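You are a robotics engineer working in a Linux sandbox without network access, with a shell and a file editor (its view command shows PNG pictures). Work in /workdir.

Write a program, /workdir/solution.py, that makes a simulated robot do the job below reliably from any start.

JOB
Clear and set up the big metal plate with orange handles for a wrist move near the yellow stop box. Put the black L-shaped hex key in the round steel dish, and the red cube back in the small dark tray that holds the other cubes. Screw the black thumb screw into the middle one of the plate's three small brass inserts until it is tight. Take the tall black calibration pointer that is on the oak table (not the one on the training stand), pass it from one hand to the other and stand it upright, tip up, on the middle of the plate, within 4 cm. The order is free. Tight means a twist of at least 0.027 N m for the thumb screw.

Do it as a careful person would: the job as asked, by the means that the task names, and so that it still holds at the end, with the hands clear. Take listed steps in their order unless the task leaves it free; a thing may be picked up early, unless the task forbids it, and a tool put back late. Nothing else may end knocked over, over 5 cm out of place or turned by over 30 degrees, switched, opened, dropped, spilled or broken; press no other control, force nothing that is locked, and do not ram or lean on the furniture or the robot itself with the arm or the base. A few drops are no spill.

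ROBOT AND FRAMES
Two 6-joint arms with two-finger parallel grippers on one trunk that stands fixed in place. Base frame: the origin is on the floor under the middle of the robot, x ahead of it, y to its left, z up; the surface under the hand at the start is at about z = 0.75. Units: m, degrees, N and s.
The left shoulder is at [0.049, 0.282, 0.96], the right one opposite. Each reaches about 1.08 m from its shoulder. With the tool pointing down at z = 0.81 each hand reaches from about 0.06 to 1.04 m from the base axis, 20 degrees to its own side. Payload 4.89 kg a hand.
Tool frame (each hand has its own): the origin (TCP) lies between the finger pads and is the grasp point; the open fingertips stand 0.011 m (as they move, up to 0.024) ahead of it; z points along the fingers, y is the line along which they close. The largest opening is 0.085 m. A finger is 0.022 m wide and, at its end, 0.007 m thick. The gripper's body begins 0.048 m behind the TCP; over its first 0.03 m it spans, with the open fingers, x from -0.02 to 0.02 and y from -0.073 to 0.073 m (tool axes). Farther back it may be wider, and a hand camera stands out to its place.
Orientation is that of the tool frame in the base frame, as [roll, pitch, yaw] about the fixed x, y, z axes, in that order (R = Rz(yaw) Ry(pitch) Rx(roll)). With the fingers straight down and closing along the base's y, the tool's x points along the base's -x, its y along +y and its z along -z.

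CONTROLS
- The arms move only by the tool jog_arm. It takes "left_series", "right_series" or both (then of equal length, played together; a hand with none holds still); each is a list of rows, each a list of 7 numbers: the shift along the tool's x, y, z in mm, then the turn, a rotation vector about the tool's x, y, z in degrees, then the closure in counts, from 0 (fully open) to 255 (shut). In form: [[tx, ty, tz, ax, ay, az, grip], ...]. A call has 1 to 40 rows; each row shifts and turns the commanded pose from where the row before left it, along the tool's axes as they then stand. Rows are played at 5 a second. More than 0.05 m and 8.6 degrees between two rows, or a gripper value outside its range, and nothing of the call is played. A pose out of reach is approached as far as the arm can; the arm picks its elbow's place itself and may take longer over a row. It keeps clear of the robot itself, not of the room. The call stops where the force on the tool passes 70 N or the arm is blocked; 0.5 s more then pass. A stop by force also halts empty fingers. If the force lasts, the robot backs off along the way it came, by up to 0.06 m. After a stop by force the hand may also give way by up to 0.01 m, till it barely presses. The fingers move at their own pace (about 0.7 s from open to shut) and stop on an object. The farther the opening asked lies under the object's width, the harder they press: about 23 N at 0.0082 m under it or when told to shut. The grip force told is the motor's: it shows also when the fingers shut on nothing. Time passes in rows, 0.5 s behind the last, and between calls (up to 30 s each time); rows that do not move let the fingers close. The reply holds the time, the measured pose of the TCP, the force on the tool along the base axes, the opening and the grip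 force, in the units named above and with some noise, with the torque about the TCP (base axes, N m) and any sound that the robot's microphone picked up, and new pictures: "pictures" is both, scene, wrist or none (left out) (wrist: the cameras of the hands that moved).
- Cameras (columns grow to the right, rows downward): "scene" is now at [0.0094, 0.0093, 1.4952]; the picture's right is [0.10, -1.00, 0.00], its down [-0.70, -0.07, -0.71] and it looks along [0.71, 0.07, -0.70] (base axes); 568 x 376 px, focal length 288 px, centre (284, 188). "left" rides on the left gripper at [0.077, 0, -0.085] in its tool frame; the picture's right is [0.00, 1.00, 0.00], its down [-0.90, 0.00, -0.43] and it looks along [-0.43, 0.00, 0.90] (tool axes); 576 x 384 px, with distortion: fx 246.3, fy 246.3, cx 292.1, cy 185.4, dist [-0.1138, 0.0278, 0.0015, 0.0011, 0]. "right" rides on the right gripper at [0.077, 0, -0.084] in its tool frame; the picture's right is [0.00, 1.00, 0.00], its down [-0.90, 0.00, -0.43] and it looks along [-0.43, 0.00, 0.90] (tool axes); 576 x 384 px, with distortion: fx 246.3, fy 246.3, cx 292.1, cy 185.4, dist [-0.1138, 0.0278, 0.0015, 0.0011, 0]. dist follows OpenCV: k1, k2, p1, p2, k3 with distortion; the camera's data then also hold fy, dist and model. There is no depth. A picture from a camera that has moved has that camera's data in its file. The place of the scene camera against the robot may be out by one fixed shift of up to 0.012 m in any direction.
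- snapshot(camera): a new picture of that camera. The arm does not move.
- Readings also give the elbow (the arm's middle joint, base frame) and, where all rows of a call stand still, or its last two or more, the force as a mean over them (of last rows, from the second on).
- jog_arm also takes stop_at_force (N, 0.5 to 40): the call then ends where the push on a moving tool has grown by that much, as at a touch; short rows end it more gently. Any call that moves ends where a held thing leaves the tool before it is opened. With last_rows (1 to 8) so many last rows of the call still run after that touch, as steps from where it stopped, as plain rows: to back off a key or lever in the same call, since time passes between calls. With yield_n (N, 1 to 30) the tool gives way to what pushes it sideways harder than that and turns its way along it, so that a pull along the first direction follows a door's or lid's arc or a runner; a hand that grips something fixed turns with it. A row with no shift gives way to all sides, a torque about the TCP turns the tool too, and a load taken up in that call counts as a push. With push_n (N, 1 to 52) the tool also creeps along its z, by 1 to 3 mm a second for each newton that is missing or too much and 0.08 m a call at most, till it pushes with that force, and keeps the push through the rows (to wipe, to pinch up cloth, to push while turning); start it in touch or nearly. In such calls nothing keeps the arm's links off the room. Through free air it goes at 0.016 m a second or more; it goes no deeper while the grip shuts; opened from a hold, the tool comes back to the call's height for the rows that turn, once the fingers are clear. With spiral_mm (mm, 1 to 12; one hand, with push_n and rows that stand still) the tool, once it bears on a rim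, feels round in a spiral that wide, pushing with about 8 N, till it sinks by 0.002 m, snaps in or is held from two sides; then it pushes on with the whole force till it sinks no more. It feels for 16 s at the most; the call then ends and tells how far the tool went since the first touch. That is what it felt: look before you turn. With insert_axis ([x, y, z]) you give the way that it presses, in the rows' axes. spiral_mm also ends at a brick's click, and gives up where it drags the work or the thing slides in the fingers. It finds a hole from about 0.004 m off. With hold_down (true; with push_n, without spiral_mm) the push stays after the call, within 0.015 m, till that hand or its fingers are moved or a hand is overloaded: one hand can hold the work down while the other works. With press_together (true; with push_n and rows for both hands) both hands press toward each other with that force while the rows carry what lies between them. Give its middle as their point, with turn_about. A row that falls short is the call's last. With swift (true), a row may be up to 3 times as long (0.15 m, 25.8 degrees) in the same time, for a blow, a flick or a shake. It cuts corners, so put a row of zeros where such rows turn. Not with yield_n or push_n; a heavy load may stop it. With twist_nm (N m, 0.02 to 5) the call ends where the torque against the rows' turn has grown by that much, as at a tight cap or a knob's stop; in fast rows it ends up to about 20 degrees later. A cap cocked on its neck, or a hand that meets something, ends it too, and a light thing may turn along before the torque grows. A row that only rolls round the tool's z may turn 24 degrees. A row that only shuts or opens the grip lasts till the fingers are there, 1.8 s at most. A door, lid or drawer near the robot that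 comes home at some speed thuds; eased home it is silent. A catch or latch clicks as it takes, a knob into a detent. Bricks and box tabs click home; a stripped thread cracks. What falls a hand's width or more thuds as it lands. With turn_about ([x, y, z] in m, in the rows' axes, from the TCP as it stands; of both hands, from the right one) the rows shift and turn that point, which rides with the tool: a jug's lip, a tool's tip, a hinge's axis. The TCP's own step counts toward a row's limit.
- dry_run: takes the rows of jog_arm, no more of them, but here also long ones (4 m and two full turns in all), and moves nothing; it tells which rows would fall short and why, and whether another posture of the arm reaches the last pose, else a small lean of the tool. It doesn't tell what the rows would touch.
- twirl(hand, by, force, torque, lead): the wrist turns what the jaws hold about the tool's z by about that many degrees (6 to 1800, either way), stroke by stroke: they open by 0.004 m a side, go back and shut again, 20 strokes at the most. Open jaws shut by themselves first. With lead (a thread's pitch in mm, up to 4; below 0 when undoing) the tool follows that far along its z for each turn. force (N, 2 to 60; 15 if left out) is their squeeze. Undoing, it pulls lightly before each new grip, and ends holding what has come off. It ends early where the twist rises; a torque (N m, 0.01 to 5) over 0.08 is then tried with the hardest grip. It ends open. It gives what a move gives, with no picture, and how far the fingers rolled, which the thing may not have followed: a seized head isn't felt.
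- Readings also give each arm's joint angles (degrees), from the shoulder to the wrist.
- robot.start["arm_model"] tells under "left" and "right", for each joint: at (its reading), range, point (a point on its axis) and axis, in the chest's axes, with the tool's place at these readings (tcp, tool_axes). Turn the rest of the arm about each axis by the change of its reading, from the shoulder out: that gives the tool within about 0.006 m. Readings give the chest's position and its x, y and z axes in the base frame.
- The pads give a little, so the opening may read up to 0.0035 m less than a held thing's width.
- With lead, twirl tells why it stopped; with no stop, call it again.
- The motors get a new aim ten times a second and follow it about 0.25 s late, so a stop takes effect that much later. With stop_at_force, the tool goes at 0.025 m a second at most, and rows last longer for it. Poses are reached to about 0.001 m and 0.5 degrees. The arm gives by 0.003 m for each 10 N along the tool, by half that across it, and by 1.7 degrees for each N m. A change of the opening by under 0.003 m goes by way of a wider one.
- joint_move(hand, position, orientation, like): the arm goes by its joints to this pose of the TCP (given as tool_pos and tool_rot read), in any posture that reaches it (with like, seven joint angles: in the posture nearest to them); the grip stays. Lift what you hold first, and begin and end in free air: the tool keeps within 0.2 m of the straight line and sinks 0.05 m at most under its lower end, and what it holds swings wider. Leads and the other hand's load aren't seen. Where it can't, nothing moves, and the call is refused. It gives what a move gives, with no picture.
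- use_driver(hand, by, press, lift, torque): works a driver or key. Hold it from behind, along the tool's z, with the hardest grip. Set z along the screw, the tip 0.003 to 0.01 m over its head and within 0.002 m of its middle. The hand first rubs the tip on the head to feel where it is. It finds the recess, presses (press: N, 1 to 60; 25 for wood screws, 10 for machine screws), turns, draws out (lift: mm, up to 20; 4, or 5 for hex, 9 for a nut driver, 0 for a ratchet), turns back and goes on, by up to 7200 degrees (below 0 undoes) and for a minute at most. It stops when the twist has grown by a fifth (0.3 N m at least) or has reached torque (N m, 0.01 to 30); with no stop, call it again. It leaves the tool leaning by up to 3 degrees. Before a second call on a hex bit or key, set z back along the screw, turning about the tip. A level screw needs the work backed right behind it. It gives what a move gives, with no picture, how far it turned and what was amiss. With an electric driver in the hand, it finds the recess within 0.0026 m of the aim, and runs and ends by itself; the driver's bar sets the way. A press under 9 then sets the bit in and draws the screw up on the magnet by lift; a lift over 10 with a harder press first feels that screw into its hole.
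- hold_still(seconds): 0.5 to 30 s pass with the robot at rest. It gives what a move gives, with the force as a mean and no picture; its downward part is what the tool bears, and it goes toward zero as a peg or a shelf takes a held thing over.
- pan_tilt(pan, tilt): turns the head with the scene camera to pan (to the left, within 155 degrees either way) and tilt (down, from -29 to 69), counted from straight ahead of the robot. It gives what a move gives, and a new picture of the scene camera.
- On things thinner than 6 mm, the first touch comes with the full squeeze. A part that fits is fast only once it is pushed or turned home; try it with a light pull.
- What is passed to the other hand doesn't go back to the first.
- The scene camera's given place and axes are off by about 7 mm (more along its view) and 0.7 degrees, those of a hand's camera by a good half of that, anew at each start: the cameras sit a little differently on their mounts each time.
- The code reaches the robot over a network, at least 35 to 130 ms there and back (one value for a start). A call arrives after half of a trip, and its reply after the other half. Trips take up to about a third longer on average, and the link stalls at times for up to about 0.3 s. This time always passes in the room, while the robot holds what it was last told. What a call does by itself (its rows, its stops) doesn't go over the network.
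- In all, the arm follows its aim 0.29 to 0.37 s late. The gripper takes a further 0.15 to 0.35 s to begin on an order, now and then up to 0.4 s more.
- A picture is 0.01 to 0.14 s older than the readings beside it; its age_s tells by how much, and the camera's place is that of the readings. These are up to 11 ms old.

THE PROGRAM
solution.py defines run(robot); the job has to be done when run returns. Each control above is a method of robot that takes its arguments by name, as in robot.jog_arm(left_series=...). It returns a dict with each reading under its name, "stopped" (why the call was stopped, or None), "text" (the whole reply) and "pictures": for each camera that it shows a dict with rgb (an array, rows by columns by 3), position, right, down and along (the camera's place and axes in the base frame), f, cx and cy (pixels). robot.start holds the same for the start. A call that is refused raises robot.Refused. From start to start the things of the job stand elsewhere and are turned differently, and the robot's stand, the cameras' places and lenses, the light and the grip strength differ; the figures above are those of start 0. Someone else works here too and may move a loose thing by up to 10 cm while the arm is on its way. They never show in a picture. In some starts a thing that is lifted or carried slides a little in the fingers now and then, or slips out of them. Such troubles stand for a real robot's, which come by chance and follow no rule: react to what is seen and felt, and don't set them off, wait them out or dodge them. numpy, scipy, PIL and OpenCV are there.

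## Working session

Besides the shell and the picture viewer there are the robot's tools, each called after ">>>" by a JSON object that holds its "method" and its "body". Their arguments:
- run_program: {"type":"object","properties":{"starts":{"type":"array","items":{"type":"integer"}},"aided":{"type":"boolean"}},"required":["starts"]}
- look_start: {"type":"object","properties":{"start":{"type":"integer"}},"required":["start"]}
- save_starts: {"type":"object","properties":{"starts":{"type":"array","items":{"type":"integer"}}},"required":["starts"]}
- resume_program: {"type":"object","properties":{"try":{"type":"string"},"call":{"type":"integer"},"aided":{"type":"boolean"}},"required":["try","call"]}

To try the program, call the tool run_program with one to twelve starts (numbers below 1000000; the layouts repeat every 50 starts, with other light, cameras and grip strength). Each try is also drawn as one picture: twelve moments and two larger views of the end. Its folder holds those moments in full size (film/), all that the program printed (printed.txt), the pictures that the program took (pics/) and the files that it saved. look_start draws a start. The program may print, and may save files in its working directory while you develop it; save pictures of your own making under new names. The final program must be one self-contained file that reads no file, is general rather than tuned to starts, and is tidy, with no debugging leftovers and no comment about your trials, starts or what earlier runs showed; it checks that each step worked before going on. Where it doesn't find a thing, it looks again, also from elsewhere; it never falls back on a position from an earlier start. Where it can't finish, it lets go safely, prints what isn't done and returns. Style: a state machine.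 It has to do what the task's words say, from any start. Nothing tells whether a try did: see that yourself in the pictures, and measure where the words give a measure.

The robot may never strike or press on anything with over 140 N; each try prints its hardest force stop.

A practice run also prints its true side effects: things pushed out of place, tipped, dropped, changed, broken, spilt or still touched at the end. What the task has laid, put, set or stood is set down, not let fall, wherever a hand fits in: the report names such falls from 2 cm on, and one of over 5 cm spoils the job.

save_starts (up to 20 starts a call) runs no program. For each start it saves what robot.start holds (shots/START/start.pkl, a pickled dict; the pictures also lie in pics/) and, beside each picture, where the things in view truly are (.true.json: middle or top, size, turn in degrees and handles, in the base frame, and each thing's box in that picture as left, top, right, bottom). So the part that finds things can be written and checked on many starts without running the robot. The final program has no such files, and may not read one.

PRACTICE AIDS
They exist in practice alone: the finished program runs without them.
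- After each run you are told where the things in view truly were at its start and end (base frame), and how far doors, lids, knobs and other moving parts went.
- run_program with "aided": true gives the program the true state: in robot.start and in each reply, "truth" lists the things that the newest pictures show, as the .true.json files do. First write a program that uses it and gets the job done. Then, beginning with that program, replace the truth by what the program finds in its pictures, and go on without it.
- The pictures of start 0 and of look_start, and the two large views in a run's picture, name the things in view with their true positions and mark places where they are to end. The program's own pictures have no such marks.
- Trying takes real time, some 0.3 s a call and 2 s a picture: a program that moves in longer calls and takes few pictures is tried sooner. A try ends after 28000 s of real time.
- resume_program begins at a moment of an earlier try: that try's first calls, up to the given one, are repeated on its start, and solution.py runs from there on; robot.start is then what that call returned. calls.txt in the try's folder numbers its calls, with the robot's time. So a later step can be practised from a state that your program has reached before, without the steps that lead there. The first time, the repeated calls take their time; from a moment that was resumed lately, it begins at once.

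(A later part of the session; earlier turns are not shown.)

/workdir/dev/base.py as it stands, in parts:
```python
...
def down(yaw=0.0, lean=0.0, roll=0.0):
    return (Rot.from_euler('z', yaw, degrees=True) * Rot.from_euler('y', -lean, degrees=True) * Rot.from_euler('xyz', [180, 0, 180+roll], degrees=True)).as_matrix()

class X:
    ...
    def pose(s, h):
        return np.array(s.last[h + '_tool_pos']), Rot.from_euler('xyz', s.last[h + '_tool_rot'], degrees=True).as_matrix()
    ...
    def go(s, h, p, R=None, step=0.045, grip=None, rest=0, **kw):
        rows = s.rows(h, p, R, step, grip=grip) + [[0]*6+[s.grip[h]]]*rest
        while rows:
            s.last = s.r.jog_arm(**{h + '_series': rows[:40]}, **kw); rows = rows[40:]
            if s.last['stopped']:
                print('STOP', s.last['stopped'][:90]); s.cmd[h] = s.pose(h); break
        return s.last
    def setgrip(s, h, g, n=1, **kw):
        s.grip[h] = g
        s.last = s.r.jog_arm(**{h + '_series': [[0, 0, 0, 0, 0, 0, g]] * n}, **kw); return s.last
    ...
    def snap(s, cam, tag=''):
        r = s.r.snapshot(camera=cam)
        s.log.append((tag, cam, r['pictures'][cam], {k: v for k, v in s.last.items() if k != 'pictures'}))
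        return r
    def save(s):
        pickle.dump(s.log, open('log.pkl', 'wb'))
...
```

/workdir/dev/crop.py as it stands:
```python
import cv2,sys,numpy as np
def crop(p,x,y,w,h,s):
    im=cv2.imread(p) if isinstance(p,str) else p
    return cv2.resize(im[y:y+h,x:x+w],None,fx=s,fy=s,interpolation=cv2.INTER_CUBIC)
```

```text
  inhand passed [ 9.2 -1.1 50.2] -107.0 2 w 0.014 snd None
  inhand carried2 [ 9.6 -1.4 49.8] -47.0 2 w 0.014 snd None
STOP stopped in row 10 (left hand): the force on the tool changed by as much as was asked; the 
ptrdown t 98.4 [0.9711, 0.0027, 0.8999] [179.8, 30.1, 139.9] err [0. 0. 0.] [0. 0. 0.] F [0.4, 0.1, 0.5] T [0.0, -0.02, 0.04] w 0.014 41.8 {'stopped': "stopped in row 10 (left hand): the force on the tool changed by as much as was asked; the commanded pose now lies on the row's line, as far along as the tool got", 'stops so far': '1, the hardest at 78 N'}
{'name': 'calibration pointer', 'centre': [0.983, -0.009, 0.85], 'size': [0.056, 0.056, 0.137], 'yaw': -47.0, 'tilt': 0, 'foot_top_z': [0.782, 0.919]}
  inhand shut [-0.8  0.3 23.7] -90.0 2 w 0.0238 snd None
  inhand lifted [-0.7 -0.2 24.5] -90.0 2 w 0.0238 snd None
  inhand carried [-1.  -0.2 25.4] -90.0 2 w 0.0238 snd None
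  inhand over [-0.6 -0.3 24.2] -90.0 2 w 0.0238 snd None
STOP stopped in row 11 (left hand): the force on the tool changed by as much as was asked; the 
touch t 118.3 [0.7774, -0.073, 0.8212] [-179.8, -0.2, -179.9] err [0. 0. 0.] [0. 0. 0.] F [0.5, -0.2, -0.2] T [-0.01, 0.01, 0.02] w 0.0238 41.5 {'stopped': "stopped in row 11 (left hand): the force on the tool changed by as much as was asked; the commanded pose now lies on the row's line, as far along as the tool got", 'stops so far': '1, the hardest at 78 N'}
spiral t 128.8 [0.7782, -0.0731, 0.8206] [180.0, -0.2, -179.9] err [0. 0. 0.] [0. 0. 0.] F [1.0, 1.3, 1.2] T [-0.09, -0.07, 0.04] w 0.0238 41.9 {'stopped': 'stopped in row 3 (left hand): it sank and bears again, or is held from two sides; the commanded pose is now the measured one', 'the left tool went since the first touch': [0.0006, -0.0003, -0.0006], 'stops so far': '1, the hardest at 78 N'}
  inhand in [-0.9  0.1 24.6] -91.0 0 w 0.0238 snd None
{'name': 'thumb screw', 'centre': [0.779, -0.073, 0.796], 'size': [0.024, 0.024, 0.029], 'yaw': -91.0, 'tilt': 0, 'foot_top_z': [0.781, 0.81]}

start 7: the program ran to its end; ended at 142 s after 97 calls; force stops 2, the hardest at 70 N; side effects: none; picture: runs/006_start7/film.png
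truly, at the start (base frame, m): hex key middle [0.87, -0.18, 0.784], turned -90.0 degrees; parts dish top [0.386, -0.352, 0.764], turned -4.0 degrees; red practice cube middle [0.85, -0.01, 0.797], turned -90.0 degrees; cube tray top [0.562, 0.185, 0.752], turned -90.0 degrees; calibration pointer middle [0.332, -0.068, 0.818], turned -130.0 degrees; fixture plate middle [0.907, -0.01, 0.785], turned -90.0 degrees; yellow box stop release knob middle [0.735, 0.197, 0.874], turned to -0.0 degrees (shut 0.0, open 40.0); yellow stop box middle [0.735, 0.204, 0.823], turned -90.0 degrees; black practice cube middle [0.581, 0.185, 0.768], turned -89.0 degrees; green practice cube middle [0.543, 0.147, 0.768], turned -88.0 degrees; blue practice cube middle [0.543, 0.185, 0.768], turned -90.0 degrees; yellow practice cube middle [0.581, 0.223, 0.768], turned -91.0 degrees; cube tray middle [0.562, 0.185, 0.758], turned -90.0 degrees; thumb screw middle [0.45, 0.02, 0.764], turned -90.0 degrees; steel parts dish middle [0.386, -0.352, 0.771], turned -4.0 degrees
truly, at the end (base frame, m): hex key middle [0.869, -0.18, 0.784], turned -90.0 degrees; parts dish top [0.386, -0.352, 0.764], turned -4.0 degrees; red practice cube middle [0.854, -0.011, 0.797], turned -92.0 degrees; middle threaded brass insert middle [0.729, -0.073, 0.778], turned -90.0 degrees; calibration pointer middle [0.33, -0.055, 0.818], turned -127.0 degrees; fixture plate middle [0.907, -0.01, 0.785], turned -90.0 degrees; yellow box stop release knob middle [0.735, 0.197, 0.874], turned to -0.0 degrees (shut 0.0, open 40.0); yellow stop box middle [0.735, 0.204, 0.823], turned -90.0 degrees; steel parts dish middle [0.386, -0.352, 0.771], turned -4.0 degrees; green practice cube middle [0.543,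 0.147, 0.768], turned -88.0 degrees; black practice cube middle [0.581, 0.185, 0.768], turned -89.0 degrees; cube tray middle [0.562, 0.185, 0.758], turned -90.0 degrees; thumb screw middle [0.45, 0.02, 0.764], turned -90.0 degrees
truly, parts that move: yellow box stop release knob turns from 0 (shut) to 40 (open) degrees: -0 at the start, -0 to -0 on the way, -0 at the end; mouse wheel turns from 0 (shut) to 360 (open) degrees: -0 at the start, -0 to -0 on the way, -0 at the end; yellow box stop button slides from 0 (shut) to 5 (open) mm: -0 at the start, -0 to -0 on the way, -0 at the end
t 70 N'}
[('red ', [0.854, -0.011, 0.797], -92.0), ('yell', [0.581, 0.223, 0.768], -91.0), ('blue', [0.543, 0.185, 0.768], -90.0), ('blac', [0.581, 0.185, 0.768], -89.0), ('gree', [0.543, 0.147, 0.768], -88.0)]
STOP stopped in row 16 (right hand): the force on the tool passed its limit at 70 N (the readin
  MOVED calibration pointer at calibration pointer [0.332, -0.068, 0.818] -130.0 -> [0.33, -0.055, 0.818] -127.0 0
  inhand shut [  7.3 -68.7 -48.8] -127.0 0 w 0.0 snd None
  inhand lifted [-74.3 -67.3  51.9] -127.0 0 w 0.0 snd None
  inhand carried [-170.8 -230.9   10.3] -127.0 0 w 0.0 snd None
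at t 82.8 [0.3494, -0.0505, 0.9118] [179.1, 30.5, 79.2] err [19.4  4.5 54.3] [-0.63 -0.67 -0.35] F [-0.8, -1.0, -0.1] T [0.03, -0.01, 0.04] w 0.0347 0.0 {'stops so far': '2, the hardest at 70 N'}
shut t 84.2 [0.3495, -0.0504, 0.9118] [179.1, 30.5, 79.2] err [19.5  4.6 54.3] [-0.63 -0.67 -0.35] F [-0.1, 0.6, 0.5] T [-0.01, 0.0, -0.02] w 0.0 27.0 {'stops so far': '2, the hardest at 70 N'}
other t 84.2 [0.5654, 0.0184, 0.9657] [177.3, -52.4, 86.3] err [65.4 18.4 -9.3] [-2.77 -1.28  4.12] F [-0.2, -0.2, 0.5] T [-0.04, 0.0, 0.03] w 0.0 25.5 {'stops so far': '2, the hardest at 70 N'}
  inhand passed [ 40.6 -19.6  84.7] -127.0 0 w 0.0 snd None
  inhand carried2 [ 481.5 -422.7  -17.8] -127.0 0 w 0.0 snd None
ptrdown t 101.1 [0.9273, -0.0081, 0.9302] [179.9, 30.9, 139.7] err [20.3  1.9 60.2] [-0.51 -0.74 -0.25] F [-0.1, -0.4, -0.2] T [-0.02, -0.04, 0.01] w 0.0 26.9 {'stops so far': '2, the hardest at 70 N'}
{'name': 'calibration pointer', 'centre': [0.33, -0.055, 0.818], 'size': [0.056, 0.056, 0.137], 'yaw': -127.0, 'tilt': 0, 'foot_top_z': [0.75, 0.887]}
  inhand shut [21.5 -5.1 76.4] -90.0 0 w 0.0002 snd None
  inhand lifted [ 24.3  -4.8 218.3] -90.0 0 w 0.0002 snd None
  inhand carried [304.3  88.2 187.5] -90.0 0 w 0.0002 snd None
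  inhand over [358.2 104.9 175.9] -90.0 0 w 0.0002 snd None
touch t 123.8 [0.8054, -0.0848, 0.9248] [-179.3, 0.9, 179.6] err [-224.6   76.2  114.8] [-0.7  -0.9  -0.41] F [0.2, 0.4, -0.7] T [-0.02, -0.01, -0.01] w 0.0002 27.1 {'stops so far': '2, the hardest at 70 N'}
spiral t 136.6 [0.807, -0.0857, 0.8448] [-179.3, 0.9, 179.6] err [0. 0. 0.] [0. 0. 0.] F [-0.6, 0.1, -0.8] T [0.04, -0.02, 0.0] w 0.0002 27.7 {'stops so far': '2, the hardest at 70 N'}
  inhand in [359.  104.1  73.9] -90.0 0 w 0.0002 snd None
{'name': 'thumb screw', 'centre': [0.45, 0.02, 0.764], 'size': [0.024, 0.024, 0.029], 'yaw': -90.0, 'tilt': 0, 'foot_top_z': [0.75, 0.779]}

start 8: the program ran to its end; ended at 123 s after 97 calls; force stops 0; side effects: none; picture: runs/006_start8/film.png
truly, at the start (base frame, m): hex key middle [0.82, -0.08, 0.784], turned -90.0 degrees; parts dish top [0.319, -0.256, 0.764], turned 179.0 degrees; red practice cube middle [0.8, 0.09, 0.797], turned -90.0 degrees; cube tray top [0.512, 0.285, 0.752], turned -90.0 degrees; calibration pointer middle [0.432, -0.038, 0.818], turned 138.0 degrees; fixture plate middle [0.857, 0.09, 0.785], turned -90.0 degrees; yellow box stop release knob middle [0.685, 0.297, 0.874], turned to -0.0 degrees (shut 0.0, open 40.0); yellow stop box middle [0.685, 0.304, 0.823], turned -90.0 degrees; black practice cube middle [0.531, 0.285, 0.768], turned -89.0 degrees; yellow practice cube middle [0.531, 0.323, 0.768], turned -91.0 degrees; blue practice cube middle [0.493, 0.285, 0.768], turned -90.0 degrees; green practice cube middle [0.493, 0.247, 0.768], turned -88.0 degrees; cube tray middle [0.512, 0.285, 0.758], turned -90.0 degrees; thumb screw middle [0.4, 0.12, 0.764], turned -90.0 degrees; steel parts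 dish middle [0.319, -0.256, 0.771], turned 179.0 degrees
truly, at the end (base frame, m): hex key middle [0.822, -0.08, 0.784], turned -90.0 degrees; parts dish top [0.319, -0.256, 0.764], turned 179.0 degrees; red practice cube middle [0.492, 0.326, 0.768], turned -90.0 degrees; cube tray top [0.512, 0.285, 0.752], turned -90.0 degrees; calibration pointer middle [0.856, 0.089, 0.85], turned -162.0 degrees; fixture plate middle [0.857, 0.09, 0.785], turned -90.0 degrees; thumb screw middle [0.679, 0.027, 0.796], turned -99.0 degrees; yellow box stop release knob middle [0.685, 0.297, 0.874], turned to -0.0 degrees (shut 0.0, open 40.0); yellow stop box middle [0.685, 0.304, 0.823], turned -90.0 degrees; green practice cube middle [0.493, 0.247, 0.768], turned -88.0 degrees; black practice cube middle [0.531, 0.285, 0.768], turned -89.0 degrees; cube tray middle [0.512, 0.285, 0.758], turned -90.0 degrees; blue practice cube middle [0.493, 0.285, 0.768], turned -90.0 degrees; yellow practice cube middle [0.531, 0.323, 0.768], turned -91.0 degrees
truly, parts that move: yellow box stop release knob turns from 0 (shut) to 40 (open) degrees: -0 at the start, -0 to -0 on the way, -0 at the end
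8.0 0 w 0.0 snd None
  inhand lifted [-315.  -284.3  -13. ] 138.0 0 w 0.0 snd None
  inhand carried [-378.1 -380.2   -1.7] 138.0 0 w 0.0 snd None
at t 76.9 [0.4325, -0.0391, 0.8574] [-179.9, 30.0, 79.9] err [ 0.5 -1.1 -0.1] [ 0.02  0.09 -0.15] F [0.2, 0.6, 0.5] T [-0.02, 0.0, -0.01] w 0.0346 0.0 {}
shut t 78.4 [0.4326, -0.0391, 0.8574] [-179.9, 30.0, 79.9] err [ 0.6 -1.1 -0.1] [ 0.02  0.09 -0.15] F [0.2, 0.7, -0.3] T [-0.01, -0.03, -0.01] w 0.014 31.4 {}
other t 78.4 [0.8302, 0.144, 1.1275] [179.5, -55.1, 84.8] err [330.2 144.  152.5] [ 0.06 -0.3   4.39] F [-1.0, -0.3, 0.1] T [0.01, -0.01, -0.02] w 0.0 23.0 {}
  inhand passed [20.1 -0.6 32.8] 138.0 0 w 0.014 snd None
  inhand carried2 [19.9  0.5 32.9] -162.0 0 w 0.014 snd None
STOP stopped in row 11 (left hand): the force on the tool changed by as much as was asked; the 
ptrdown t 91.0 [0.8569, 0.0885, 0.8894] [179.9, 30.0, 139.6] err [0. 0. 0.] [0. 0. 0.] F [1.0, 0.5, -0.1] T [0.04, -0.01, 0.02] w 0.014 31.3 {'stopped': "stopped in row 11 (left hand): the force on the tool changed by as much as was asked; the commanded pose now lies on the row's line, as far along as the tool got"}
{'name': 'calibration pointer', 'centre': [0.856, 0.089, 0.85], 'size': [0.056, 0.056, 0.137], 'yaw': -162.0, 'tilt': 0, 'foot_top_z': [0.782, 0.919]}
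  inhand shut [-0.5 -0.5 22.7] -90.0 1 w 0.0241 snd None
  inhand lifted [-0.1 -0.4 22.4] -99.0 1 w 0.0234 snd None
  inhand carried [-0.7 -0.1 22.5] -99.0 1 w 0.0234 snd None
  inhand over [-0.7  0.1 21.6] -99.0 1 w 0.0234 snd None
STOP stopped in row 13 (left hand): the force on the tool changed by as much as was asked; the 
touch t 111.6 [0.6786, 0.0269, 0.8184] [179.7, 0.0, -179.7] err [0. 0. 0.] [0. 0. 0.] F [-0.2, 0.6, 0.0] T [0.05, 0.01, 0.0] w 0.0234 31.7 {'stopped': "stopped in row 13 (left hand): the force on the tool changed by as much as was asked; the commanded pose now lies on the row's line, as far along as the tool got"}
spiral t 117.3 [0.6785, 0.0271, 0.8183] [-179.7, 0.4, -179.7] err [0. 0. 0.] [0. 0. 0.] F [0.3, 0.7, -0.1] T [0.06, -0.02, -0.05] w 0.0234 31.9 {'stopped': 'stopped in row 3 (left hand): it sank and bears again, or is held from two sides; the commanded pose is now the measured one', 'the left tool went since the first touch': [-0.0001, 0.0002, -0.0001]}
  inhand in [-0.3  0.  22.3] -99.0 0 w 0.0234 snd None
{'name': 'thumb screw', 'centre': [0.679, 0.027, 0.796], 'size': [0.024, 0.024, 0.029], 'yaw': -99.0, 'tilt': 0, 'foot_top_z': [0.781, 0.81]}

start 9: the program crashed; ended at 60 s after 44 calls; force stops 0; side effects: none; picture: runs/006_start9/film.png
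truly, at the start (base frame, m): hex key middle [0.87, -0.13, 0.784], turned -90.0 degrees; parts dish top [0.491, -0.212, 0.764], turned 119.0 degrees; red practice cube middle [0.85, 0.04, 0.797], turned -90.0 degrees; cube tray top [0.562, 0.235, 0.752], turned -90.0 degrees; calibration pointer middle [0.295, -0.125, 0.818], turned 21.0 degrees; fixture plate middle [0.907, 0.04, 0.785], turned -90.0 degrees; yellow box stop release knob middle [0.735, 0.247, 0.874], turned to -0.0 degrees (shut 0.0, open 40.0); green practice cube middle [0.543, 0.197, 0.768], turned -88.0 degrees; blue practice cube middle [0.543, 0.235, 0.768], turned -90.0 degrees; black practice cube middle [0.581, 0.235, 0.768], turned -89.0 degrees; steel parts dish middle [0.491, -0.212, 0.771], turned 119.0 degrees; yellow practice cube middle [0.581, 0.273, 0.768], turned -91.0 degrees; cube tray middle [0.562, 0.235, 0.758], turned -90.0 degrees; yellow stop box middle [0.735, 0.254, 0.823], turned -90.0 degrees; thumb screw middle [0.45, 0.07, 0.764], turned -90.0 degrees
truly, at the end (base frame, m): hex key middle [0.871, -0.13, 0.784], turned -90.0 degrees; parts dish top [0.491, -0.212, 0.764], turned 119.0 degrees; red practice cube middle [0.54, 0.274, 0.768], turned -90.0 degrees; cube tray top [0.562, 0.235, 0.752], turned -90.0 degrees; calibration pointer middle [0.295, -0.125, 0.818], turned 21.0 degrees; fixture plate middle [0.907, 0.04, 0.785], turned -90.0 degrees; yellow practice cube middle [0.581, 0.273, 0.768], turned -91.0 degrees; blue practice cube middle [0.543, 0.233, 0.768], turned -90.0 degrees; black practice cube middle [0.581, 0.235, 0.768], turned -89.0 degrees; cube tray middle [0.562, 0.235, 0.758], turned -90.0 degrees; green practice cube middle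 [0.543, 0.197, 0.768], turned -88.0 degrees; yellow box stop release knob middle [0.735, 0.247, 0.874], turned to -0.0 degrees (shut 0.0, open 40.0)
truly, parts that move: yellow box stop release knob turns from 0 (shut) to 40 (open) degrees: -0 at the start, -0 to -0 on the way, -0 at the end
  inhand shut [ -7.3 -15.9  26.6] -90.0 0 w 0.0 snd None
STOP stopped in row 3 (right hand): the held thing left the tool; the commanded pose is now the
  inhand lifted [ -9.1 -15.7  51.7] -90.0 0 w 0.0 snd None
  inhand carried [ -82.9 -380.6  163.9] -90.0 0 w 0.0 snd None
keydown t 25.4 [0.2361, -0.2673, 0.8439] [-179.5, 0.2, -90.2] err [127.4  26.8  83.9] [ 0.2 -0.5 -0.2] F [-0.5, 0.3, -0.1] T [0.0, 0.03, -0.02] w 0.0 25.4 {}
{'name': 'hex key', 'centre': [0.871, -0.13, 0.784], 'size': [0.095, 0.036, 0.005], 'yaw': -90.0, 'tilt': 0, 'foot_top_z': [0.782, 0.787], 'handles': [[0.856, -0.121, 0.784]]}
  inhand shut [-0.2  0.5 27.1] -90.0 0 w 0.0301 snd None
  inhand lifted [ 0.4 -0.3 27.1] -90.0 0 w 0.0301 snd None
  inhand carried [-0.5  0.4 27.1] -90.0 0 w 0.0301 snd None
  inhand over slot [-0.6  0.1 31.1] -90.0 0 w 0.0301 snd None
STOP stopped in row 17 (left hand): the force on the tool changed by as much as was asked; the 
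cubedown t 52.1 [0.5402, 0.2744, 0.8005] [-179.9, 0.0, 180.0] err [0. 0. 0.] [0. 0. 0.] F [-0.9, -0.4, 0.8] T [0.01, 0.03, 0.03] w 0.0301 32.6 {'stopped': "stopped in row 17 (left hand): the force on the tool changed by as much as was asked; the commanded pose now lies on the row's line, as far along as the tool got"}
opened t 53.4 [0.5402, 0.2744, 0.8006] [180.0, 0.0, 180.0] err [0.  0.  0.1] [ 0.1 -0.  -0. ] F [0.7, 0.7, -0.2] T [-0.02, -0.01, 0.03] w 0.0347 0.0 {}
[('red ', [0.54, 0.274, 0.768], -90.0), ('yell', [0.581, 0.273, 0.768], -91.0), ('blue', [0.543, 0.233, 0.768], -90.0), ('blac', [0.581, 0.235, 0.768], -89.0), ('gree', [0.543, 0.197, 0.768], -88.0)]
Traceback (most recent call last):
  File "solution.py", line 136, in run
    R=grasp(h,n,lambda:[down(a,55,180) for a in (70,80,60,50,90,100)],pp,120)
  File "solution.py", line 107, in grasp
    p=pfun(); R=next(R for R in cands() if ok(h,p,R) and ok(h,p-0.1*R[:,2],R))
                ~~~~^^^^^^^^^^^^^^^^^^^^^^^^^^^^^^^^^^^^^^^^^^^^^^^^^^^^^^^^^^
StopIteration
```

```bash
cd /workdir; for s in 1 2 3 4 6 7 8 9; do echo == $s; grep -v -E "^\{|^\[|^opened|^ptrdown|^touch|^spiral" runs/006_start$s/printed.txt | head -13 | cut -c1-125; done
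```

```text
== 1
  inhand shut [ -8.3 -16.1  26.4] -90.0 0 w 0.0 snd None
STOP stopped in row 3 (right hand): the held thing left the tool; the commanded pose is now the
  inhand lifted [ -8.7 -16.8  43.9] -90.0 0 w 0.0 snd None
  inhand carried [   4.1 -410.2  167.2] -90.0 0 w 0.0 snd None
keydown t 25.1 [0.1242, -0.1199, 0.8255] [-179.9, 0.0, -89.9] err [72.3  1.7 65.5] [ 0.  -0.1  0.1] F [0.2, -0.1, 0.2] T [-0.
  inhand shut [-0.4 -0.3 26.1] -90.0 0 w 0.0299 snd None
  inhand lifted [-0.6 -0.2 28.6] -90.0 1 w 0.0299 snd None
  inhand carried [-0.3 -0.2 29.3] -90.0 1 w 0.0299 snd None
  inhand over slot [-0.2 -0.5 29.6] -90.0 1 w 0.0299 snd None
STOP stopped in row 19 (left hand): the force on the tool changed by as much as was asked; the 
cubedown t 51.2 [0.5384, 0.2776, 0.7976] [180.0, 0.0, 180.0] err [0. 0. 0.] [0. 0. 0.] F [-0.4, 0.2, 0.6] T [-0.03, -0.01, -0
  MOVED cube in tray blue practice cube [0.543, 0.235, 0.768] -90.0 -> [0.543, 0.229, 0.768] -90.0 0
  inhand shut [-40.1 -78.5 184.4] -116.0 0 w 0.0001 snd None
== 2
  inhand shut [-20.3 -30.7  28.9] -90.0 0 w 0.0 snd None
  inhand lifted [-20.6 -30.8 169.1] -90.0 0 w 0.0 snd None
  inhand carried [-254.2 -357.7  170.2] -90.0 0 w 0.0 snd None
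keydown t 26.3 [0.2841, -0.4692, 0.8458] [-179.7, -0.1, -92.7] err [75.6 90.8 85.8] [-0.11 -0.3  -2.7 ] F [-0.1, 0.2, 0.2] T 
  inhand shut [-16.7 -12.9  38.9] -95.0 0 w 0.0 snd None
STOP stopped in row 3 (left hand): the held thing left the tool; the commanded pose is now the 
  inhand lifted [-17.4 -14.5  56.7] -95.0 0 w 0.0 snd None
  inhand carried [-291.1 -194.7  153.6] -95.0 0 w 0.0 snd None
  inhand over slot [-607.2 -432.8  157.7] -95.0 0 w 0.0 snd None
cubedown t 56.1 [0.2991, 0.5221, 0.9067] [-180.0, 0.2, 179.8] err [-0.2 -0.2 -1.7] [-0.  -0.2 -0.2] F [0.3, 0.3, 0.8] T [0.04
  inhand shut [-113.9  -65.8  -52.7] 24.0 0 w 0.0 snd None
  inhand lifted [-198.8  -66.3   43.9] 24.0 0 w 0.0 snd None
  inhand carried [-263.7 -104.1   51.4] 24.0 0 w 0.0 snd None
== 3
  MOVED hex key at hex key [0.87, -0.13, 0.784] -90.0 -> [0.91, -0.059, 0.784] -91.0 0
  inhand shut [-78.9 -55.5  23.4] -91.0 0 w 0.0 snd None
  inhand lifted [-79.5 -55.1 162.2] -91.0 0 w 0.0 snd None
  inhand carried [-204.1 -414.6  166.7] -91.0 0 w 0.0 snd None
keydown t 24.6 [0.2619, -0.377, 0.8628] [-179.9, -0.1, -90.1] err [182.4  89.4 102.8] [-0.1 -0.1 -0.1] F [0.2, 0.4, 0.1] T [0
  inhand shut [-0.3  0.5 26.5] -90.0 0 w 0.03 snd None
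  inhand lifted [-0.5 -0.3 26.6] -90.0 0 w 0.03 snd None
  inhand carried [-0.3 -0.  31.6] -90.0 1 w 0.03 snd None
  inhand over slot [ 0.1 -0.6 31.7] -90.0 1 w 0.03 snd None
STOP stopped in row 19 (left hand): the force on the tool changed by as much as was asked; the 
cubedown t 50.6 [0.5411, 0.2766, 0.7999] [180.0, 0.0, 180.0] err [0. 0. 0.] [0. 0. 0.] F [0.4, -0.1, 0.7] T [0.02, 0.04, -0.0
  inhand shut [-150.1 -142.9  -71.6] -41.0 0 w 0.0003 snd None
  inhand lifted [-231.9 -140.7   26.6] -41.0 0 w 0.0003 snd None
== 4
  inhand shut [ -6.8 -15.3  26.8] -90.0 0 w 0.0 snd None
STOP stopped in row 3 (right hand): the held thing left the tool; the commanded pose is now the
  inhand lifted [ -8.1 -15.2  48.1] -90.0 0 w 0.0 snd None
  inhand carried [-187.4 -481.1  169.6] -90.0 0 w 0.0 snd None
keydown t 23.1 [0.254, -0.3996, 0.9002] [-179.8, 0.1, -90.0] err [393.3 156.1 140.2] [ 0.1 -0.2 -0. ] F [0.1, -0.6, -0.4] T [
  inhand shut [-0.2  0.6 26.3] -90.0 0 w 0.03 snd None
  inhand lifted [-0.1  0.1 26.2] -90.0 0 w 0.03 snd None
  inhand carried [-0.5 -0.3 26.5] -90.0 0 w 0.03 snd None
  inhand over slot [ 0.1 -0.2 29. ] -90.0 0 w 0.03 snd None
STOP stopped in row 16 (left hand): the force on the tool changed by as much as was asked; the 
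cubedown t 48.4 [0.4899, 0.225, 0.8004] [-179.9, 0.0, -180.0] err [0. 0. 0.] [0. 0. 0.] F [0.1, -0.4, 0.5] T [-0.03, -0.02, -
  inhand shut [-242.3 -297.3 -150.2] 32.0 0 w 0.0 snd None
  inhand lifted [-325.  -300.4  -53.7] 32.0 0 w 0.0 snd None
== 6
  inhand shut [ -8.8 -15.6  26.5] -90.0 0 w 0.0 snd None
STOP stopped in row 3 (right hand): the held thing left the tool; the commanded pose is now the
  inhand lifted [ -9.9 -14.3  44.9] -90.0 0 w 0.0 snd None
  inhand carried [-164.4 -518.9  168.5] -90.0 0 w 0.0 snd None
keydown t 26.5 [0.2532, -0.394, 0.875] [-179.8, 0.2, -89.8] err [369.1 119.5 115. ] [ 0.2 -0.2  0.2] F [-0.2, 0.3, -0.2] T [0
  inhand shut [-47.5 -45.3  38. ] -90.0 0 w 0.0 snd None
  inhand lifted [-46.8 -47.3 178.3] -90.0 0 w 0.0 snd None
  inhand carried [-336.2 -241.3  166.9] -90.0 0 w 0.0 snd None
  inhand over slot [-651.4 -489.1  183.6] -90.0 0 w 0.0 snd None
cubedown t 53.6 [0.2482, 0.4812, 0.9312] [180.0, 0.0, 180.0] err [-6.3 13.6  7.3] [0. 0. 0.] F [1.1, 0.2, -0.2] T [0.03, 0.01
STOP stopped in row 15 (right hand): the force on the tool passed its limit at 78 N (the readin
  inhand shut [ 21.3   0.1 -11.6] -125.0 0 w 0.0142 snd None
  inhand lifted [ 9.  -0.5 -4.4] -118.0 1 w 0.0142 snd None
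== 7
  inhand shut [ -7.7 -15.6  26.4] -90.0 0 w 0.0002 snd None
STOP stopped in row 3 (right hand): the held thing left the tool; the commanded pose is now the
  inhand lifted [ -9.4 -13.9  46.7] -90.0 0 w 0.0002 snd None
  inhand carried [-172.6 -482.7  164.2] -90.0 0 w 0.0002 snd None
keydown t 27.3 [0.2528, -0.4011, 0.8707] [179.9, 0.0, -90.1] err [349.5 122.7 110.7] [ 0.   0.1 -0.1] F [0.3, -0.4, -0.2] T [
  inhand shut [-12.   -9.4  39. ] -92.0 0 w 0.0002 snd None
  inhand lifted [ -9.5  -9.  179.8] -92.0 0 w 0.0002 snd None
  inhand carried [-297.9 -204.   166.2] -92.0 0 w 0.0002 snd None
  inhand over slot [-610.  -447.2  177.6] -92.0 0 w 0.0002 snd None
cubedown t 55.8 [0.2424, 0.441, 0.9576] [-179.3, 0.7, 179.8] err [ 1.5  8.2 41. ] [-0.7 -0.7 -0.2] F [0.4, -0.5, -0.7] T [0.0
STOP stopped in row 16 (right hand): the force on the tool passed its limit at 70 N (the readin
  MOVED calibration pointer at calibration pointer [0.332, -0.068, 0.818] -130.0 -> [0.33, -0.055, 0.818] -127.0 0
  inhand shut [  7.3 -68.7 -48.8] -127.0 0 w 0.0 snd None
== 8
  inhand shut [ -7.  -16.1  26.7] -90.0 0 w 0.0 snd None
STOP stopped in row 3 (right hand): the held thing left the tool; the commanded pose is now the
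  inhand lifted [ -7.6 -15.4  42.6] -90.0 0 w 0.0 snd None
  inhand carried [-177.4 -501.8  167.8] -90.0 0 w 0.0 snd None
keydown t 25.9 [0.2135, -0.2913, 0.9163] [-179.8, -0.1, -90.3] err [398.4 139.5 156.3] [-0.1 -0.2 -0.3] F [0.8, 0.2, 0.1] T [
  inhand shut [ 0.2 -0.2 27.5] -90.0 0 w 0.0303 snd None
  inhand lifted [ 0.7 -0.  27.1] -90.0 0 w 0.0303 snd None
  inhand carried [ 0.3  0.1 26.7] -90.0 0 w 0.0303 snd None
  inhand over slot [-0.   0.3 26.9] -90.0 0 w 0.0303 snd None
STOP stopped in row 17 (left hand): the force on the tool changed by as much as was asked; the 
cubedown t 52.1 [0.4921, 0.3259, 0.8004] [-179.9, 0.0, -180.0] err [0. 0. 0.] [0. 0. 0.] F [-0.1, 0.0, 1.4] T [0.0, -0.01, 0.
  inhand shut [-233.1 -284.3 -110.3] 138.0 0 w 0.0 snd None
  inhand lifted [-315.  -284.3  -13. ] 138.0 0 w 0.0 snd None
== 9
  inhand shut [ -7.3 -15.9  26.6] -90.0 0 w 0.0 snd None
STOP stopped in row 3 (right hand): the held thing left the tool; the commanded pose is now the
  inhand lifted [ -9.1 -15.7  51.7] -90.0 0 w 0.0 snd None
  inhand carried [ -82.9 -380.6  163.9] -90.0 0 w 0.0 snd None
keydown t 25.4 [0.2361, -0.2673, 0.8439] [-179.5, 0.2, -90.2] err [127.4  26.8  83.9] [ 0.2 -0.5 -0.2] F [-0.5, 0.3, -0.1] T 
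  inhand shut [-0.2  0.5 27.1] -90.0 0 w 0.0301 snd None
  inhand lifted [ 0.4 -0.3 27.1] -90.0 0 w 0.0301 snd None
  inhand carried [-0.5  0.4 27.1] -90.0 0 w 0.0301 snd None
  inhand over slot [-0.6  0.1 31.1] -90.0 0 w 0.0301 snd None
STOP stopped in row 17 (left hand): the force on the tool changed by as much as was asked; the 
cubedown t 52.1 [0.5402, 0.2744, 0.8005] [-179.9, 0.0, 180.0] err [0. 0. 0.] [0. 0. 0.] F [-0.9, -0.4, 0.8] T [0.01, 0.03, 0.
Traceback (most recent call last):
```

```bash
cd /workdir; python3 -c "
import pickle
for s in ['005_start0']+['006_start%d'%i for i in (1,3,4,6,7,8)]:
    log=pickle.load(open(f'runs/{s}/log.pkl','rb'))
    print(s,[(t,st['right_tool_pos'],st['right_gripper_width'],st['right_force'][2]) for t,c,p,st in log[1:5]])
"; grep -n "dish" runs/006_start1/printed.txt | cut -c1-150; python3 - <<'E'
import pickle
log=pickle.load(open('/workdir/runs/006_start1/log.pkl','rb'))
for t,c,p,st in log:
    d=[x['centre'] for x in st['truth'] if x['name']=='steel parts dish']
    print(t,st['t'],d,st['right_tool_pos'],st['left_tool_pos']) if d or 'pointer' in t else None
E
```

```text
005_start0 [('hex key far', [0.8545, -0.1369, 0.9675], 0.0215, -0.1), ('hex key near', [0.8562, -0.1372, 0.8679], 0.0215, -1.1), ('hex key at', [0.856, -0.1382, 0.8061], 0.0215, 0.5), ('shut', [0.856, -0.1382, 0.8064], 0.0061, -0.9)]
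006_start1 [('hex key far', [0.8537, -0.1394, 0.9679], 0.022, -0.8), ('hex key near', [0.8522, -0.138, 0.8638], 0.022, -0.7), ('hex key at', [0.8548, -0.1385, 0.8064], 0.022, 0.2), ('shut', [0.8548, -0.1383, 0.8104], 0.0, 7.8)]
006_start3 [('hex key far', [0.8577, -0.1392, 0.9699], 0.0222, 0.7), ('hex key near', [0.8547, -0.1381, 0.8682], 0.0222, -0.5), ('hex key at', [0.8543, -0.1377, 0.8077], 0.0222, 0.6), ('shut', [0.8544, -0.1378, 0.8077], 0.0, -0.3)]
006_start4 [('hex key far', [0.8039, -0.1866, 0.9668], 0.0212, 0.0), ('hex key near', [0.8045, -0.1875, 0.8665], 0.0212, 1.1), ('hex key at', [0.8055, -0.1867, 0.8082], 0.0212, 0.0), ('shut', [0.8056, -0.1867, 0.8108], 0.0, 4.8)]
006_start6 [('hex key far', [0.9044, -0.1894, 0.9683], 0.0217, -0.1), ('hex key near', [0.9061, -0.1892, 0.8676], 0.0217, 0.3), ('hex key at', [0.9053, -0.1887, 0.8074], 0.0217, -0.6), ('shut', [0.9054, -0.1887, 0.8105], 0.0, 5.8)]
006_start7 [('hex key far', [0.8549, -0.1877, 0.9689], 0.0216, -1.5), ('hex key near', [0.8545, -0.1874, 0.8696], 0.0216, 0.9), ('hex key at', [0.8534, -0.1873, 0.8086], 0.0216, 0.0), ('shut', [0.8535, -0.1876, 0.8105], 0.0002, 4.5)]
006_start8 [('hex key far', [0.8055, -0.0884, 0.9679], 0.0214, -0.3), ('hex key near', [0.8054, -0.0875, 0.868], 0.0214, -0.4), ('hex key at', [0.8058, -0.0869, 0.808], 0.0214, -0.3), ('shut', [0.8058, -0.0869, 0.8107], 0.0, 6.5)]
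27:  MOVED thumb screw far steel parts dish [0.463, -0.125, 0.771] -84.0 -> [0.488, -0.132, 0.771] -111.0 0
hex key far 8.6 [[0.463, -0.125, 0.771]] [0.8537, -0.1394, 0.9679] [0.4187, 0.4516, 1.0998]
hex key near 10.2 [[0.463, -0.125, 0.771]] [0.8522, -0.138, 0.8638] [0.4188, 0.4514, 1.0998]
hex key at 12.0 [[0.463, -0.125, 0.771]] [0.8548, -0.1385, 0.8064] [0.4188, 0.4514, 1.0998]
shut 13.6 [[0.463, -0.125, 0.771]] [0.8548, -0.1383, 0.8104] [0.4186, 0.4514, 1.0999]
lifted 14.7 [[0.463, -0.125, 0.771]] [0.8542, -0.1386, 0.8279] [0.4187, 0.4514, 1.0997]
carried 17.5 [[0.463, -0.125, 0.771]] [0.4599, -0.1266, 0.949] [0.4187, 0.4512, 1.0999]
key in dish 28.3 [[0.463, -0.125, 0.771]] [0.1213, -0.1199, 0.9949] [0.4188, 0.4514, 1.0998]
red practice cube near 37.9 [[0.463, -0.125, 0.771]] [0.4865, -0.451, 1.1639] [0.8492, 0.0396, 0.8815]
red practice cube at 39.5 [[0.463, -0.125, 0.771]] [0.4865, -0.451, 1.1639] [0.8495, 0.0393, 0.8229]
shut 41.1 [[0.463, -0.125, 0.771]] [0.4865, -0.451, 1.1639] [0.8496, 0.0393, 0.8231]
over slot 46.8 [[0.463, -0.125, 0.771]] [0.4866, -0.4512, 1.1639] [0.5398, 0.2745, 0.8336]
calibration pointer far 62.5 [[0.463, -0.125, 0.771]] [0.3185, -0.1951, 0.9722] [0.4211, 0.4467, 1.0993]
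calibration pointer near 63.5 [[0.463, -0.125, 0.771]] [0.3185, -0.1951, 0.9723] [0.4211, 0.4467, 1.0993]
calibration pointer at 64.5 [[0.463, -0.125, 0.771]] [0.3185, -0.1951, 0.9723] [0.4211, 0.4467, 1.0993]
shut 66.1 [[0.463, -0.125, 0.771]] [0.3185, -0.1951, 0.9723] [0.4211, 0.4467, 1.0993]
lifted 67.5 [[0.463, -0.125, 0.771]] [0.2967, -0.2091, 1.0981] [0.4212, 0.4467, 1.0993]
carried 69.7 [[0.463, -0.125, 0.771]] [0.47, -0.0719, 1.15] [0.4211, 0.4468, 1.0993]
handover far 73.1 [[0.463, -0.125, 0.771]] [0.4703, -0.0719, 1.1499] [0.3244, -0.0004, 0.9635]
handover near 74.3 [[0.463, -0.125, 0.771]] [0.4704, -0.072, 1.1499] [0.319, -0.0356, 0.9023]
both 77.2 [[0.463, -0.125, 0.771]] [0.4704, -0.0718, 1.1499] [0.3169, -0.0623, 0.8575]
passed 78.8 [[0.463, -0.125, 0.771]] [0.4704, -0.0719, 1.1499] [0.3169, -0.0623, 0.8575]
pointer placed 94.8 [] [0.4855, -0.5167, 1.3272] [0.8629, 0.0756, 0.9942]
thumb screw far 98.5 [[0.488, -0.132, 0.771]] [0.4853, -0.5168, 1.3272] [0.4487, 0.0682, 0.9487]
thumb screw near 100.1 [[0.488, -0.132, 0.771]] [0.4853, -0.5169, 1.3272] [0.45, 0.0684, 0.8527]
thumb screw at 102.0 [[0.488, -0.132, 0.771]] [0.4853, -0.5169, 1.3272] [0.4487, 0.0678, 0.7898]
shut 103.3 [[0.488, -0.132, 0.771]] [0.4854, -0.5169, 1.3272] [0.4487, 0.0678, 0.7897]
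lifted 105.0 [[0.488, -0.132, 0.771]] [0.4854, -0.5168, 1.3272] [0.4512, 0.0646, 0.9271]
carried 107.2 [[0.488, -0.132, 0.771]] [0.4854, -0.517, 1.3272] [0.729, -0.023, 0.9007]
over 108.8 [[0.488, -0.132, 0.771]] [0.4855, -0.5168, 1.3272] [0.7282, -0.0219, 0.8304]
in 128.5 [[0.488, -0.132, 0.771]] [0.4854, -0.517, 1.3271] [0.727, -0.0225, 0.8227]
screw left 134.2 [[0.488, -0.132, 0.771]] [0.4854, -0.5169, 1.3272] [0.7256, -0.0204, 0.9003]
```

```bash
cd /workdir; cat > dev/e5.py <<'E'
UP=np.array([0,0,1.])
def run(robot):
    x = X(robot); h='right'
    def key():
        r=x.snap(h); return [t for t in r['truth'] if t['name']=='hex key'][0]
    x.go('left',[0.42,0.45,1.1],down(0))
    x.go(h,[0.8,-0.15,0.95],down(90),grip=200)
    for name,pre,gs,lean in [('touch',0,[255],0),('pre1',0.001,[255],0),('pre2',0.002,[255],0),('soft',0.0005,[230,243],0),('soft2',0.0005,[230,240,255],0),('lean15',0.0005,[255],15),('lean25',0.0005,[243],25)]:
        t=key(); a=np.radians(t['yaw']); R=down(t['yaw']+180,lean)
        p=np.array([*t['handles'][0][:2],0.7845])+0.017*np.array([np.cos(a),np.sin(a),0])-0.02*R[:,2]
        x.go(h,p+0.02*UP,R,grip=200,rest=1)
        x.go(h,p-0.01*UP,step=0.002,stop_at_force=3); z0=x.pose(h)[0][2]
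        if pre: x.go(h,x.cmd[h][0]-pre*UP,rest=2)
        f0=x.last[h+'_force'][2]
        for g in gs: x.setgrip(h,g)
        s=(x.pose(h)[0][2],x.last[h+'_gripper_width'],x.last[h+'_finger_force'],x.last[h+'_force'][2])
        x.go(h,x.cmd[h][0]+0.03*UP,step=0.01,rest=1); t=key()
        print(name,'touch',z0,f0,'shut',s,'lifted',t['centre'][2],t['tilt'],x.last[h+'_gripper_width'],x.last[h+'_finger_force'])
        x.go(h,x.cmd[h][0]-0.04*UP,step=0.003,stop_at_force=3); x.setgrip(h,200); x.go(h,x.cmd[h][0]+0.06*UP)
    x.go(h,[0.5,-0.2,1.05],down(90,0),grip=0)
    x.go(h,[0.5,-0.05,1.0],down(90,64.5),rest=2)
    x.go('left',[0.5,0.2,1.05],down(-90,0),grip=160)
    x.go('left',[0.5,-0.01,0.985],down(-90,0),rest=2); x.snap(h,'profile')
    x.save()
E
sed -i "s/print('STOP', s.last\['stopped'\]\[:90\]); /(print('STOP', s.last['stopped'][:90]) if 'as much as' not in s.last['stopped'] else 0); /" dev/base.py
cat dev/base.py dev/kin.py dev/e5.py > solution.py
```

```text
(no output)
```

>>> {"method": "run_program", "body": {"starts": [1,8], "aided": true}}

```text
start 1: the program ran to its end; ended at 121 s after 79 calls; force stops 0; side effects: none; picture: runs/007_start1/film.png
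truly, at the start (base frame, m): hex key middle [0.87, -0.13, 0.784], turned -90.0 degrees; parts dish top [0.463, -0.125, 0.764], turned -84.0 degrees; red practice cube middle [0.85, 0.04, 0.797], turned -90.0 degrees; cube tray top [0.562, 0.235, 0.752], turned -90.0 degrees; calibration pointer middle [0.317, -0.061, 0.818], turned -116.0 degrees; fixture plate middle [0.907, 0.04, 0.785], turned -90.0 degrees; yellow box stop release knob middle [0.735, 0.247, 0.874], turned to -0.0 degrees (shut 0.0, open 40.0); blue practice cube middle [0.543, 0.235, 0.768], turned -90.0 degrees; green practice cube middle [0.543, 0.197, 0.768], turned -88.0 degrees; black practice cube middle [0.581, 0.235, 0.768], turned -89.0 degrees; yellow practice cube middle [0.581, 0.273, 0.768], turned -91.0 degrees; cube tray middle [0.562, 0.235, 0.758], turned -90.0 degrees; steel parts dish middle [0.463, -0.125, 0.771], turned -84.0 degrees; yellow stop box middle [0.735, 0.254, 0.823], turned -90.0 degrees; thumb screw middle [0.45, 0.07, 0.764], turned -90.0 degrees
truly, at the end (base frame, m): hex key middle [0.887, -0.129, 0.784], turned -90.0 degrees; parts dish top [0.463, -0.125, 0.764], turned -84.0 degrees; red practice cube middle [0.85, 0.04, 0.797], turned -90.0 degrees; cube tray top [0.562, 0.235, 0.752], turned -90.0 degrees; calibration pointer middle [0.317, -0.061, 0.818], turned -116.0 degrees; fixture plate middle [0.907, 0.04, 0.785], turned -90.0 degrees; thumb screw middle [0.45, 0.07, 0.764], turned -90.0 degrees; steel parts dish middle [0.463, -0.125, 0.771], turned -84.0 degrees; green practice cube middle [0.543, 0.197, 0.768], turned -88.0 degrees; blue practice cube middle [0.543, 0.235, 0.768], turned -90.0 degrees; black practice cube middle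 [0.581, 0.235, 0.768], turned -89.0 degrees; cube tray middle [0.562, 0.235, 0.758], turned -90.0 degrees; yellow practice cube middle [0.581, 0.273, 0.768], turned -91.0 degrees; yellow box stop release knob middle [0.735, 0.247, 0.874], turned to -0.0 degrees (shut 0.0, open 40.0); yellow box stop button middle [0.735, 0.247, 0.862], slid to -0.0 (shut 0.0, open 0.005); yellow stop box middle [0.735, 0.254, 0.823], turned -90.0 degrees
truly, parts that move: yellow box stop release knob turns from 0 (shut) to 40 (open) degrees: -0 at the start, -0 to -0 on the way, -0 at the end; yellow box stop button slides from 0 (shut) to 5 (open) mm: -0 at the start, -0 to -0 on the way, -0 at the end
touch touch 0.8062 1.3 shut (np.float64(0.8061), 0.0061, 41.8, 0.7) lifted 0.814 0 0.0061 41.5
pre1 touch 0.8062 3.0 shut (np.float64(0.8062), 0.0059, 41.0, 2.7) lifted 0.815 0 0.0059 41.5
STOP stopped in row 11 (right hand): the held thing left the tool; the commanded pose is now th
pre2 touch 0.8061 3.3 shut (np.float64(0.8061), 0.0061, 41.3, 3.7) lifted 0.813 0 0.0061 41.4
soft touch 0.8061 -0.3 shut (np.float64(0.8062), 0.0062, 12.1, -0.2) lifted 0.814 0 0.0062 11.6
soft2 touch 0.8062 0.3 shut (np.float64(0.8062), 0.0062, 41.6, 0.1) lifted 0.815 0 0.0062 40.9
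lean15 touch 0.8082 0.0 shut (np.float64(0.8082), 0.0059, 40.7, 2.0) lifted 0.815 0 0.0059 40.9
lean25 touch 0.8087 3.1 shut (np.float64(0.8085), 0.006, 26.5, 3.3) lifted 0.814 0 0.006 27.4

start 8: the program ran to its end; ended at 121 s after 79 calls; force stops 0; side effects: none; picture: runs/007_start8/film.png
truly, at the start (base frame, m): hex key middle [0.82, -0.08, 0.784], turned -90.0 degrees; parts dish top [0.319, -0.256, 0.764], turned 179.0 degrees; red practice cube middle [0.8, 0.09, 0.797], turned -90.0 degrees; cube tray top [0.512, 0.285, 0.752], turned -90.0 degrees; calibration pointer middle [0.432, -0.038, 0.818], turned 138.0 degrees; fixture plate middle [0.857, 0.09, 0.785], turned -90.0 degrees; yellow box stop release knob middle [0.685, 0.297, 0.874], turned to -0.0 degrees (shut 0.0, open 40.0); yellow stop box middle [0.685, 0.304, 0.823], turned -90.0 degrees; black practice cube middle [0.531, 0.285, 0.768], turned -89.0 degrees; yellow practice cube middle [0.531, 0.323, 0.768], turned -91.0 degrees; blue practice cube middle [0.493, 0.285, 0.768], turned -90.0 degrees; green practice cube middle [0.493, 0.247, 0.768], turned -88.0 degrees; cube tray middle [0.512, 0.285, 0.758], turned -90.0 degrees; thumb screw middle [0.4, 0.12, 0.764], turned -90.0 degrees; steel parts dish middle [0.319, -0.256, 0.771], turned 179.0 degrees
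truly, at the end (base frame, m): hex key middle [0.818, -0.078, 0.784], turned -90.0 degrees; parts dish top [0.319, -0.256, 0.764], turned 179.0 degrees; red practice cube middle [0.8, 0.09, 0.797], turned -90.0 degrees; cube tray top [0.512, 0.285, 0.752], turned -90.0 degrees; calibration pointer middle [0.432, -0.038, 0.818], turned 138.0 degrees; fixture plate middle [0.857, 0.09, 0.785], turned -90.0 degrees; thumb screw middle [0.4, 0.12, 0.764], turned -90.0 degrees; green practice cube middle [0.493, 0.247, 0.768], turned -88.0 degrees; steel parts dish middle [0.319, -0.256, 0.771], turned 179.0 degrees; blue practice cube middle [0.493, 0.285, 0.768], turned -90.0 degrees; black practice cube middle [0.531, 0.285, 0.768], turned -89.0 degrees; cube tray middle [0.512, 0.285, 0.758], turned -90.0 degrees; yellow box stop release knob middle [0.685, 0.297, 0.874], turned to -0.0 degrees (shut 0.0, open 40.0); yellow box stop button middle [0.685, 0.297, 0.862], slid to -0.0 (shut 0.0, open 0.005); yellow stop box middle [0.685, 0.304, 0.823], turned -90.0 degrees; yellow practice cube middle [0.531, 0.323, 0.768], turned -91.0 degrees
truly, parts that move: yellow box stop release knob turns from 0 (shut) to 40 (open) degrees: -0 at the start, -0 to -0 on the way, -0 at the end; yellow box stop button slides from 0 (shut) to 5 (open) mm: -0 at the start, -0 to -0 on the way, -0 at the end
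touch touch 0.8062 1.2 shut (np.float64(0.8063), 0.0061, 30.5, -0.5) lifted 0.815 2 0.0061 30.4
pre1 touch 0.8059 2.6 shut (np.float64(0.8059), 0.0063, 30.6, 2.2) lifted 0.814 0 0.0063 30.5
pre2 touch 0.8062 4.2 shut (np.float64(0.8062), 0.0061, 30.2, 4.0) lifted 0.813 0 0.0061 30.7
soft touch 0.8062 3.6 shut (np.float64(0.8062), 0.0063, 8.9, 3.1) lifted 0.815 1 0.0063 9.2
soft2 touch 0.806 0.0 shut (np.float64(0.8062), 0.0056, 30.8, 1.7) lifted 0.814 0 0.0056 30.6
lean15 touch 0.8081 -0.2 shut (np.float64(0.8081), 0.0061, 30.2, 3.3) lifted 0.813 0 0.0061 30.1
lean25 touch 0.8087 3.3 shut (np.float64(0.8086), 0.0063, 18.2, 3.5) lifted 0.814 0 0.0063 18.0
```

```bash
cd /workdir/dev; cat > geo.py <<'E'
import cv2,numpy as np,pickle
from scipy.spatial.transform import Rotation as Rot
def proj(c,P):
    R=np.array([c['right'],c['down'],c['along']]); K=np.array([[c['f'],0,c['cx']],[0,c['f'],c['cy']],[0,0,1]])
    return cv2.projectPoints((np.array(P,float).reshape(-1,3)-c['position'])@R.T,np.zeros(3),np.zeros(3),K,np.array(c.get('dist',np.zeros(5)),float))[0][:,0]
def pose(st,h): return np.array(st[h+'_tool_pos']),Rot.from_euler('xyz',st[h+'_tool_rot'],degrees=True).as_matrix()
E
python3 -c "
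from crop import *; from geo import *
tag,cam,c,st=pickle.load(open('../runs/007_start8/log.pkl','rb'))[-1]
g=lambda im:(255*(im/255.)**0.5).astype('uint8')
p,R=pose(st,'left'); u=proj(c,p)[0]; x,y,w=int(u[0]-70),int(u[1]-70),140
im=g(crop(c['rgb'][...,::-1].copy(),x,y,w,w,7))
pts=[[0,a,b] for a in np.arange(-.04,.041,.005) for b in np.arange(-.04,.026,.005)]
for q,u in zip(pts,proj(c,p+np.array(pts)@R.T)):
    cv2.circle(im,(int((u[0]-x+.5)*7),int((u[1]-y+.5)*7)),2,(0,0,255) if abs(q[1])<1e-6 or abs(q[2])<1e-6 else (0,255,0),-1)
cv2.imwrite('m.png',im); print(st['left_gripper_width'])"
```

```text
0.0317
```

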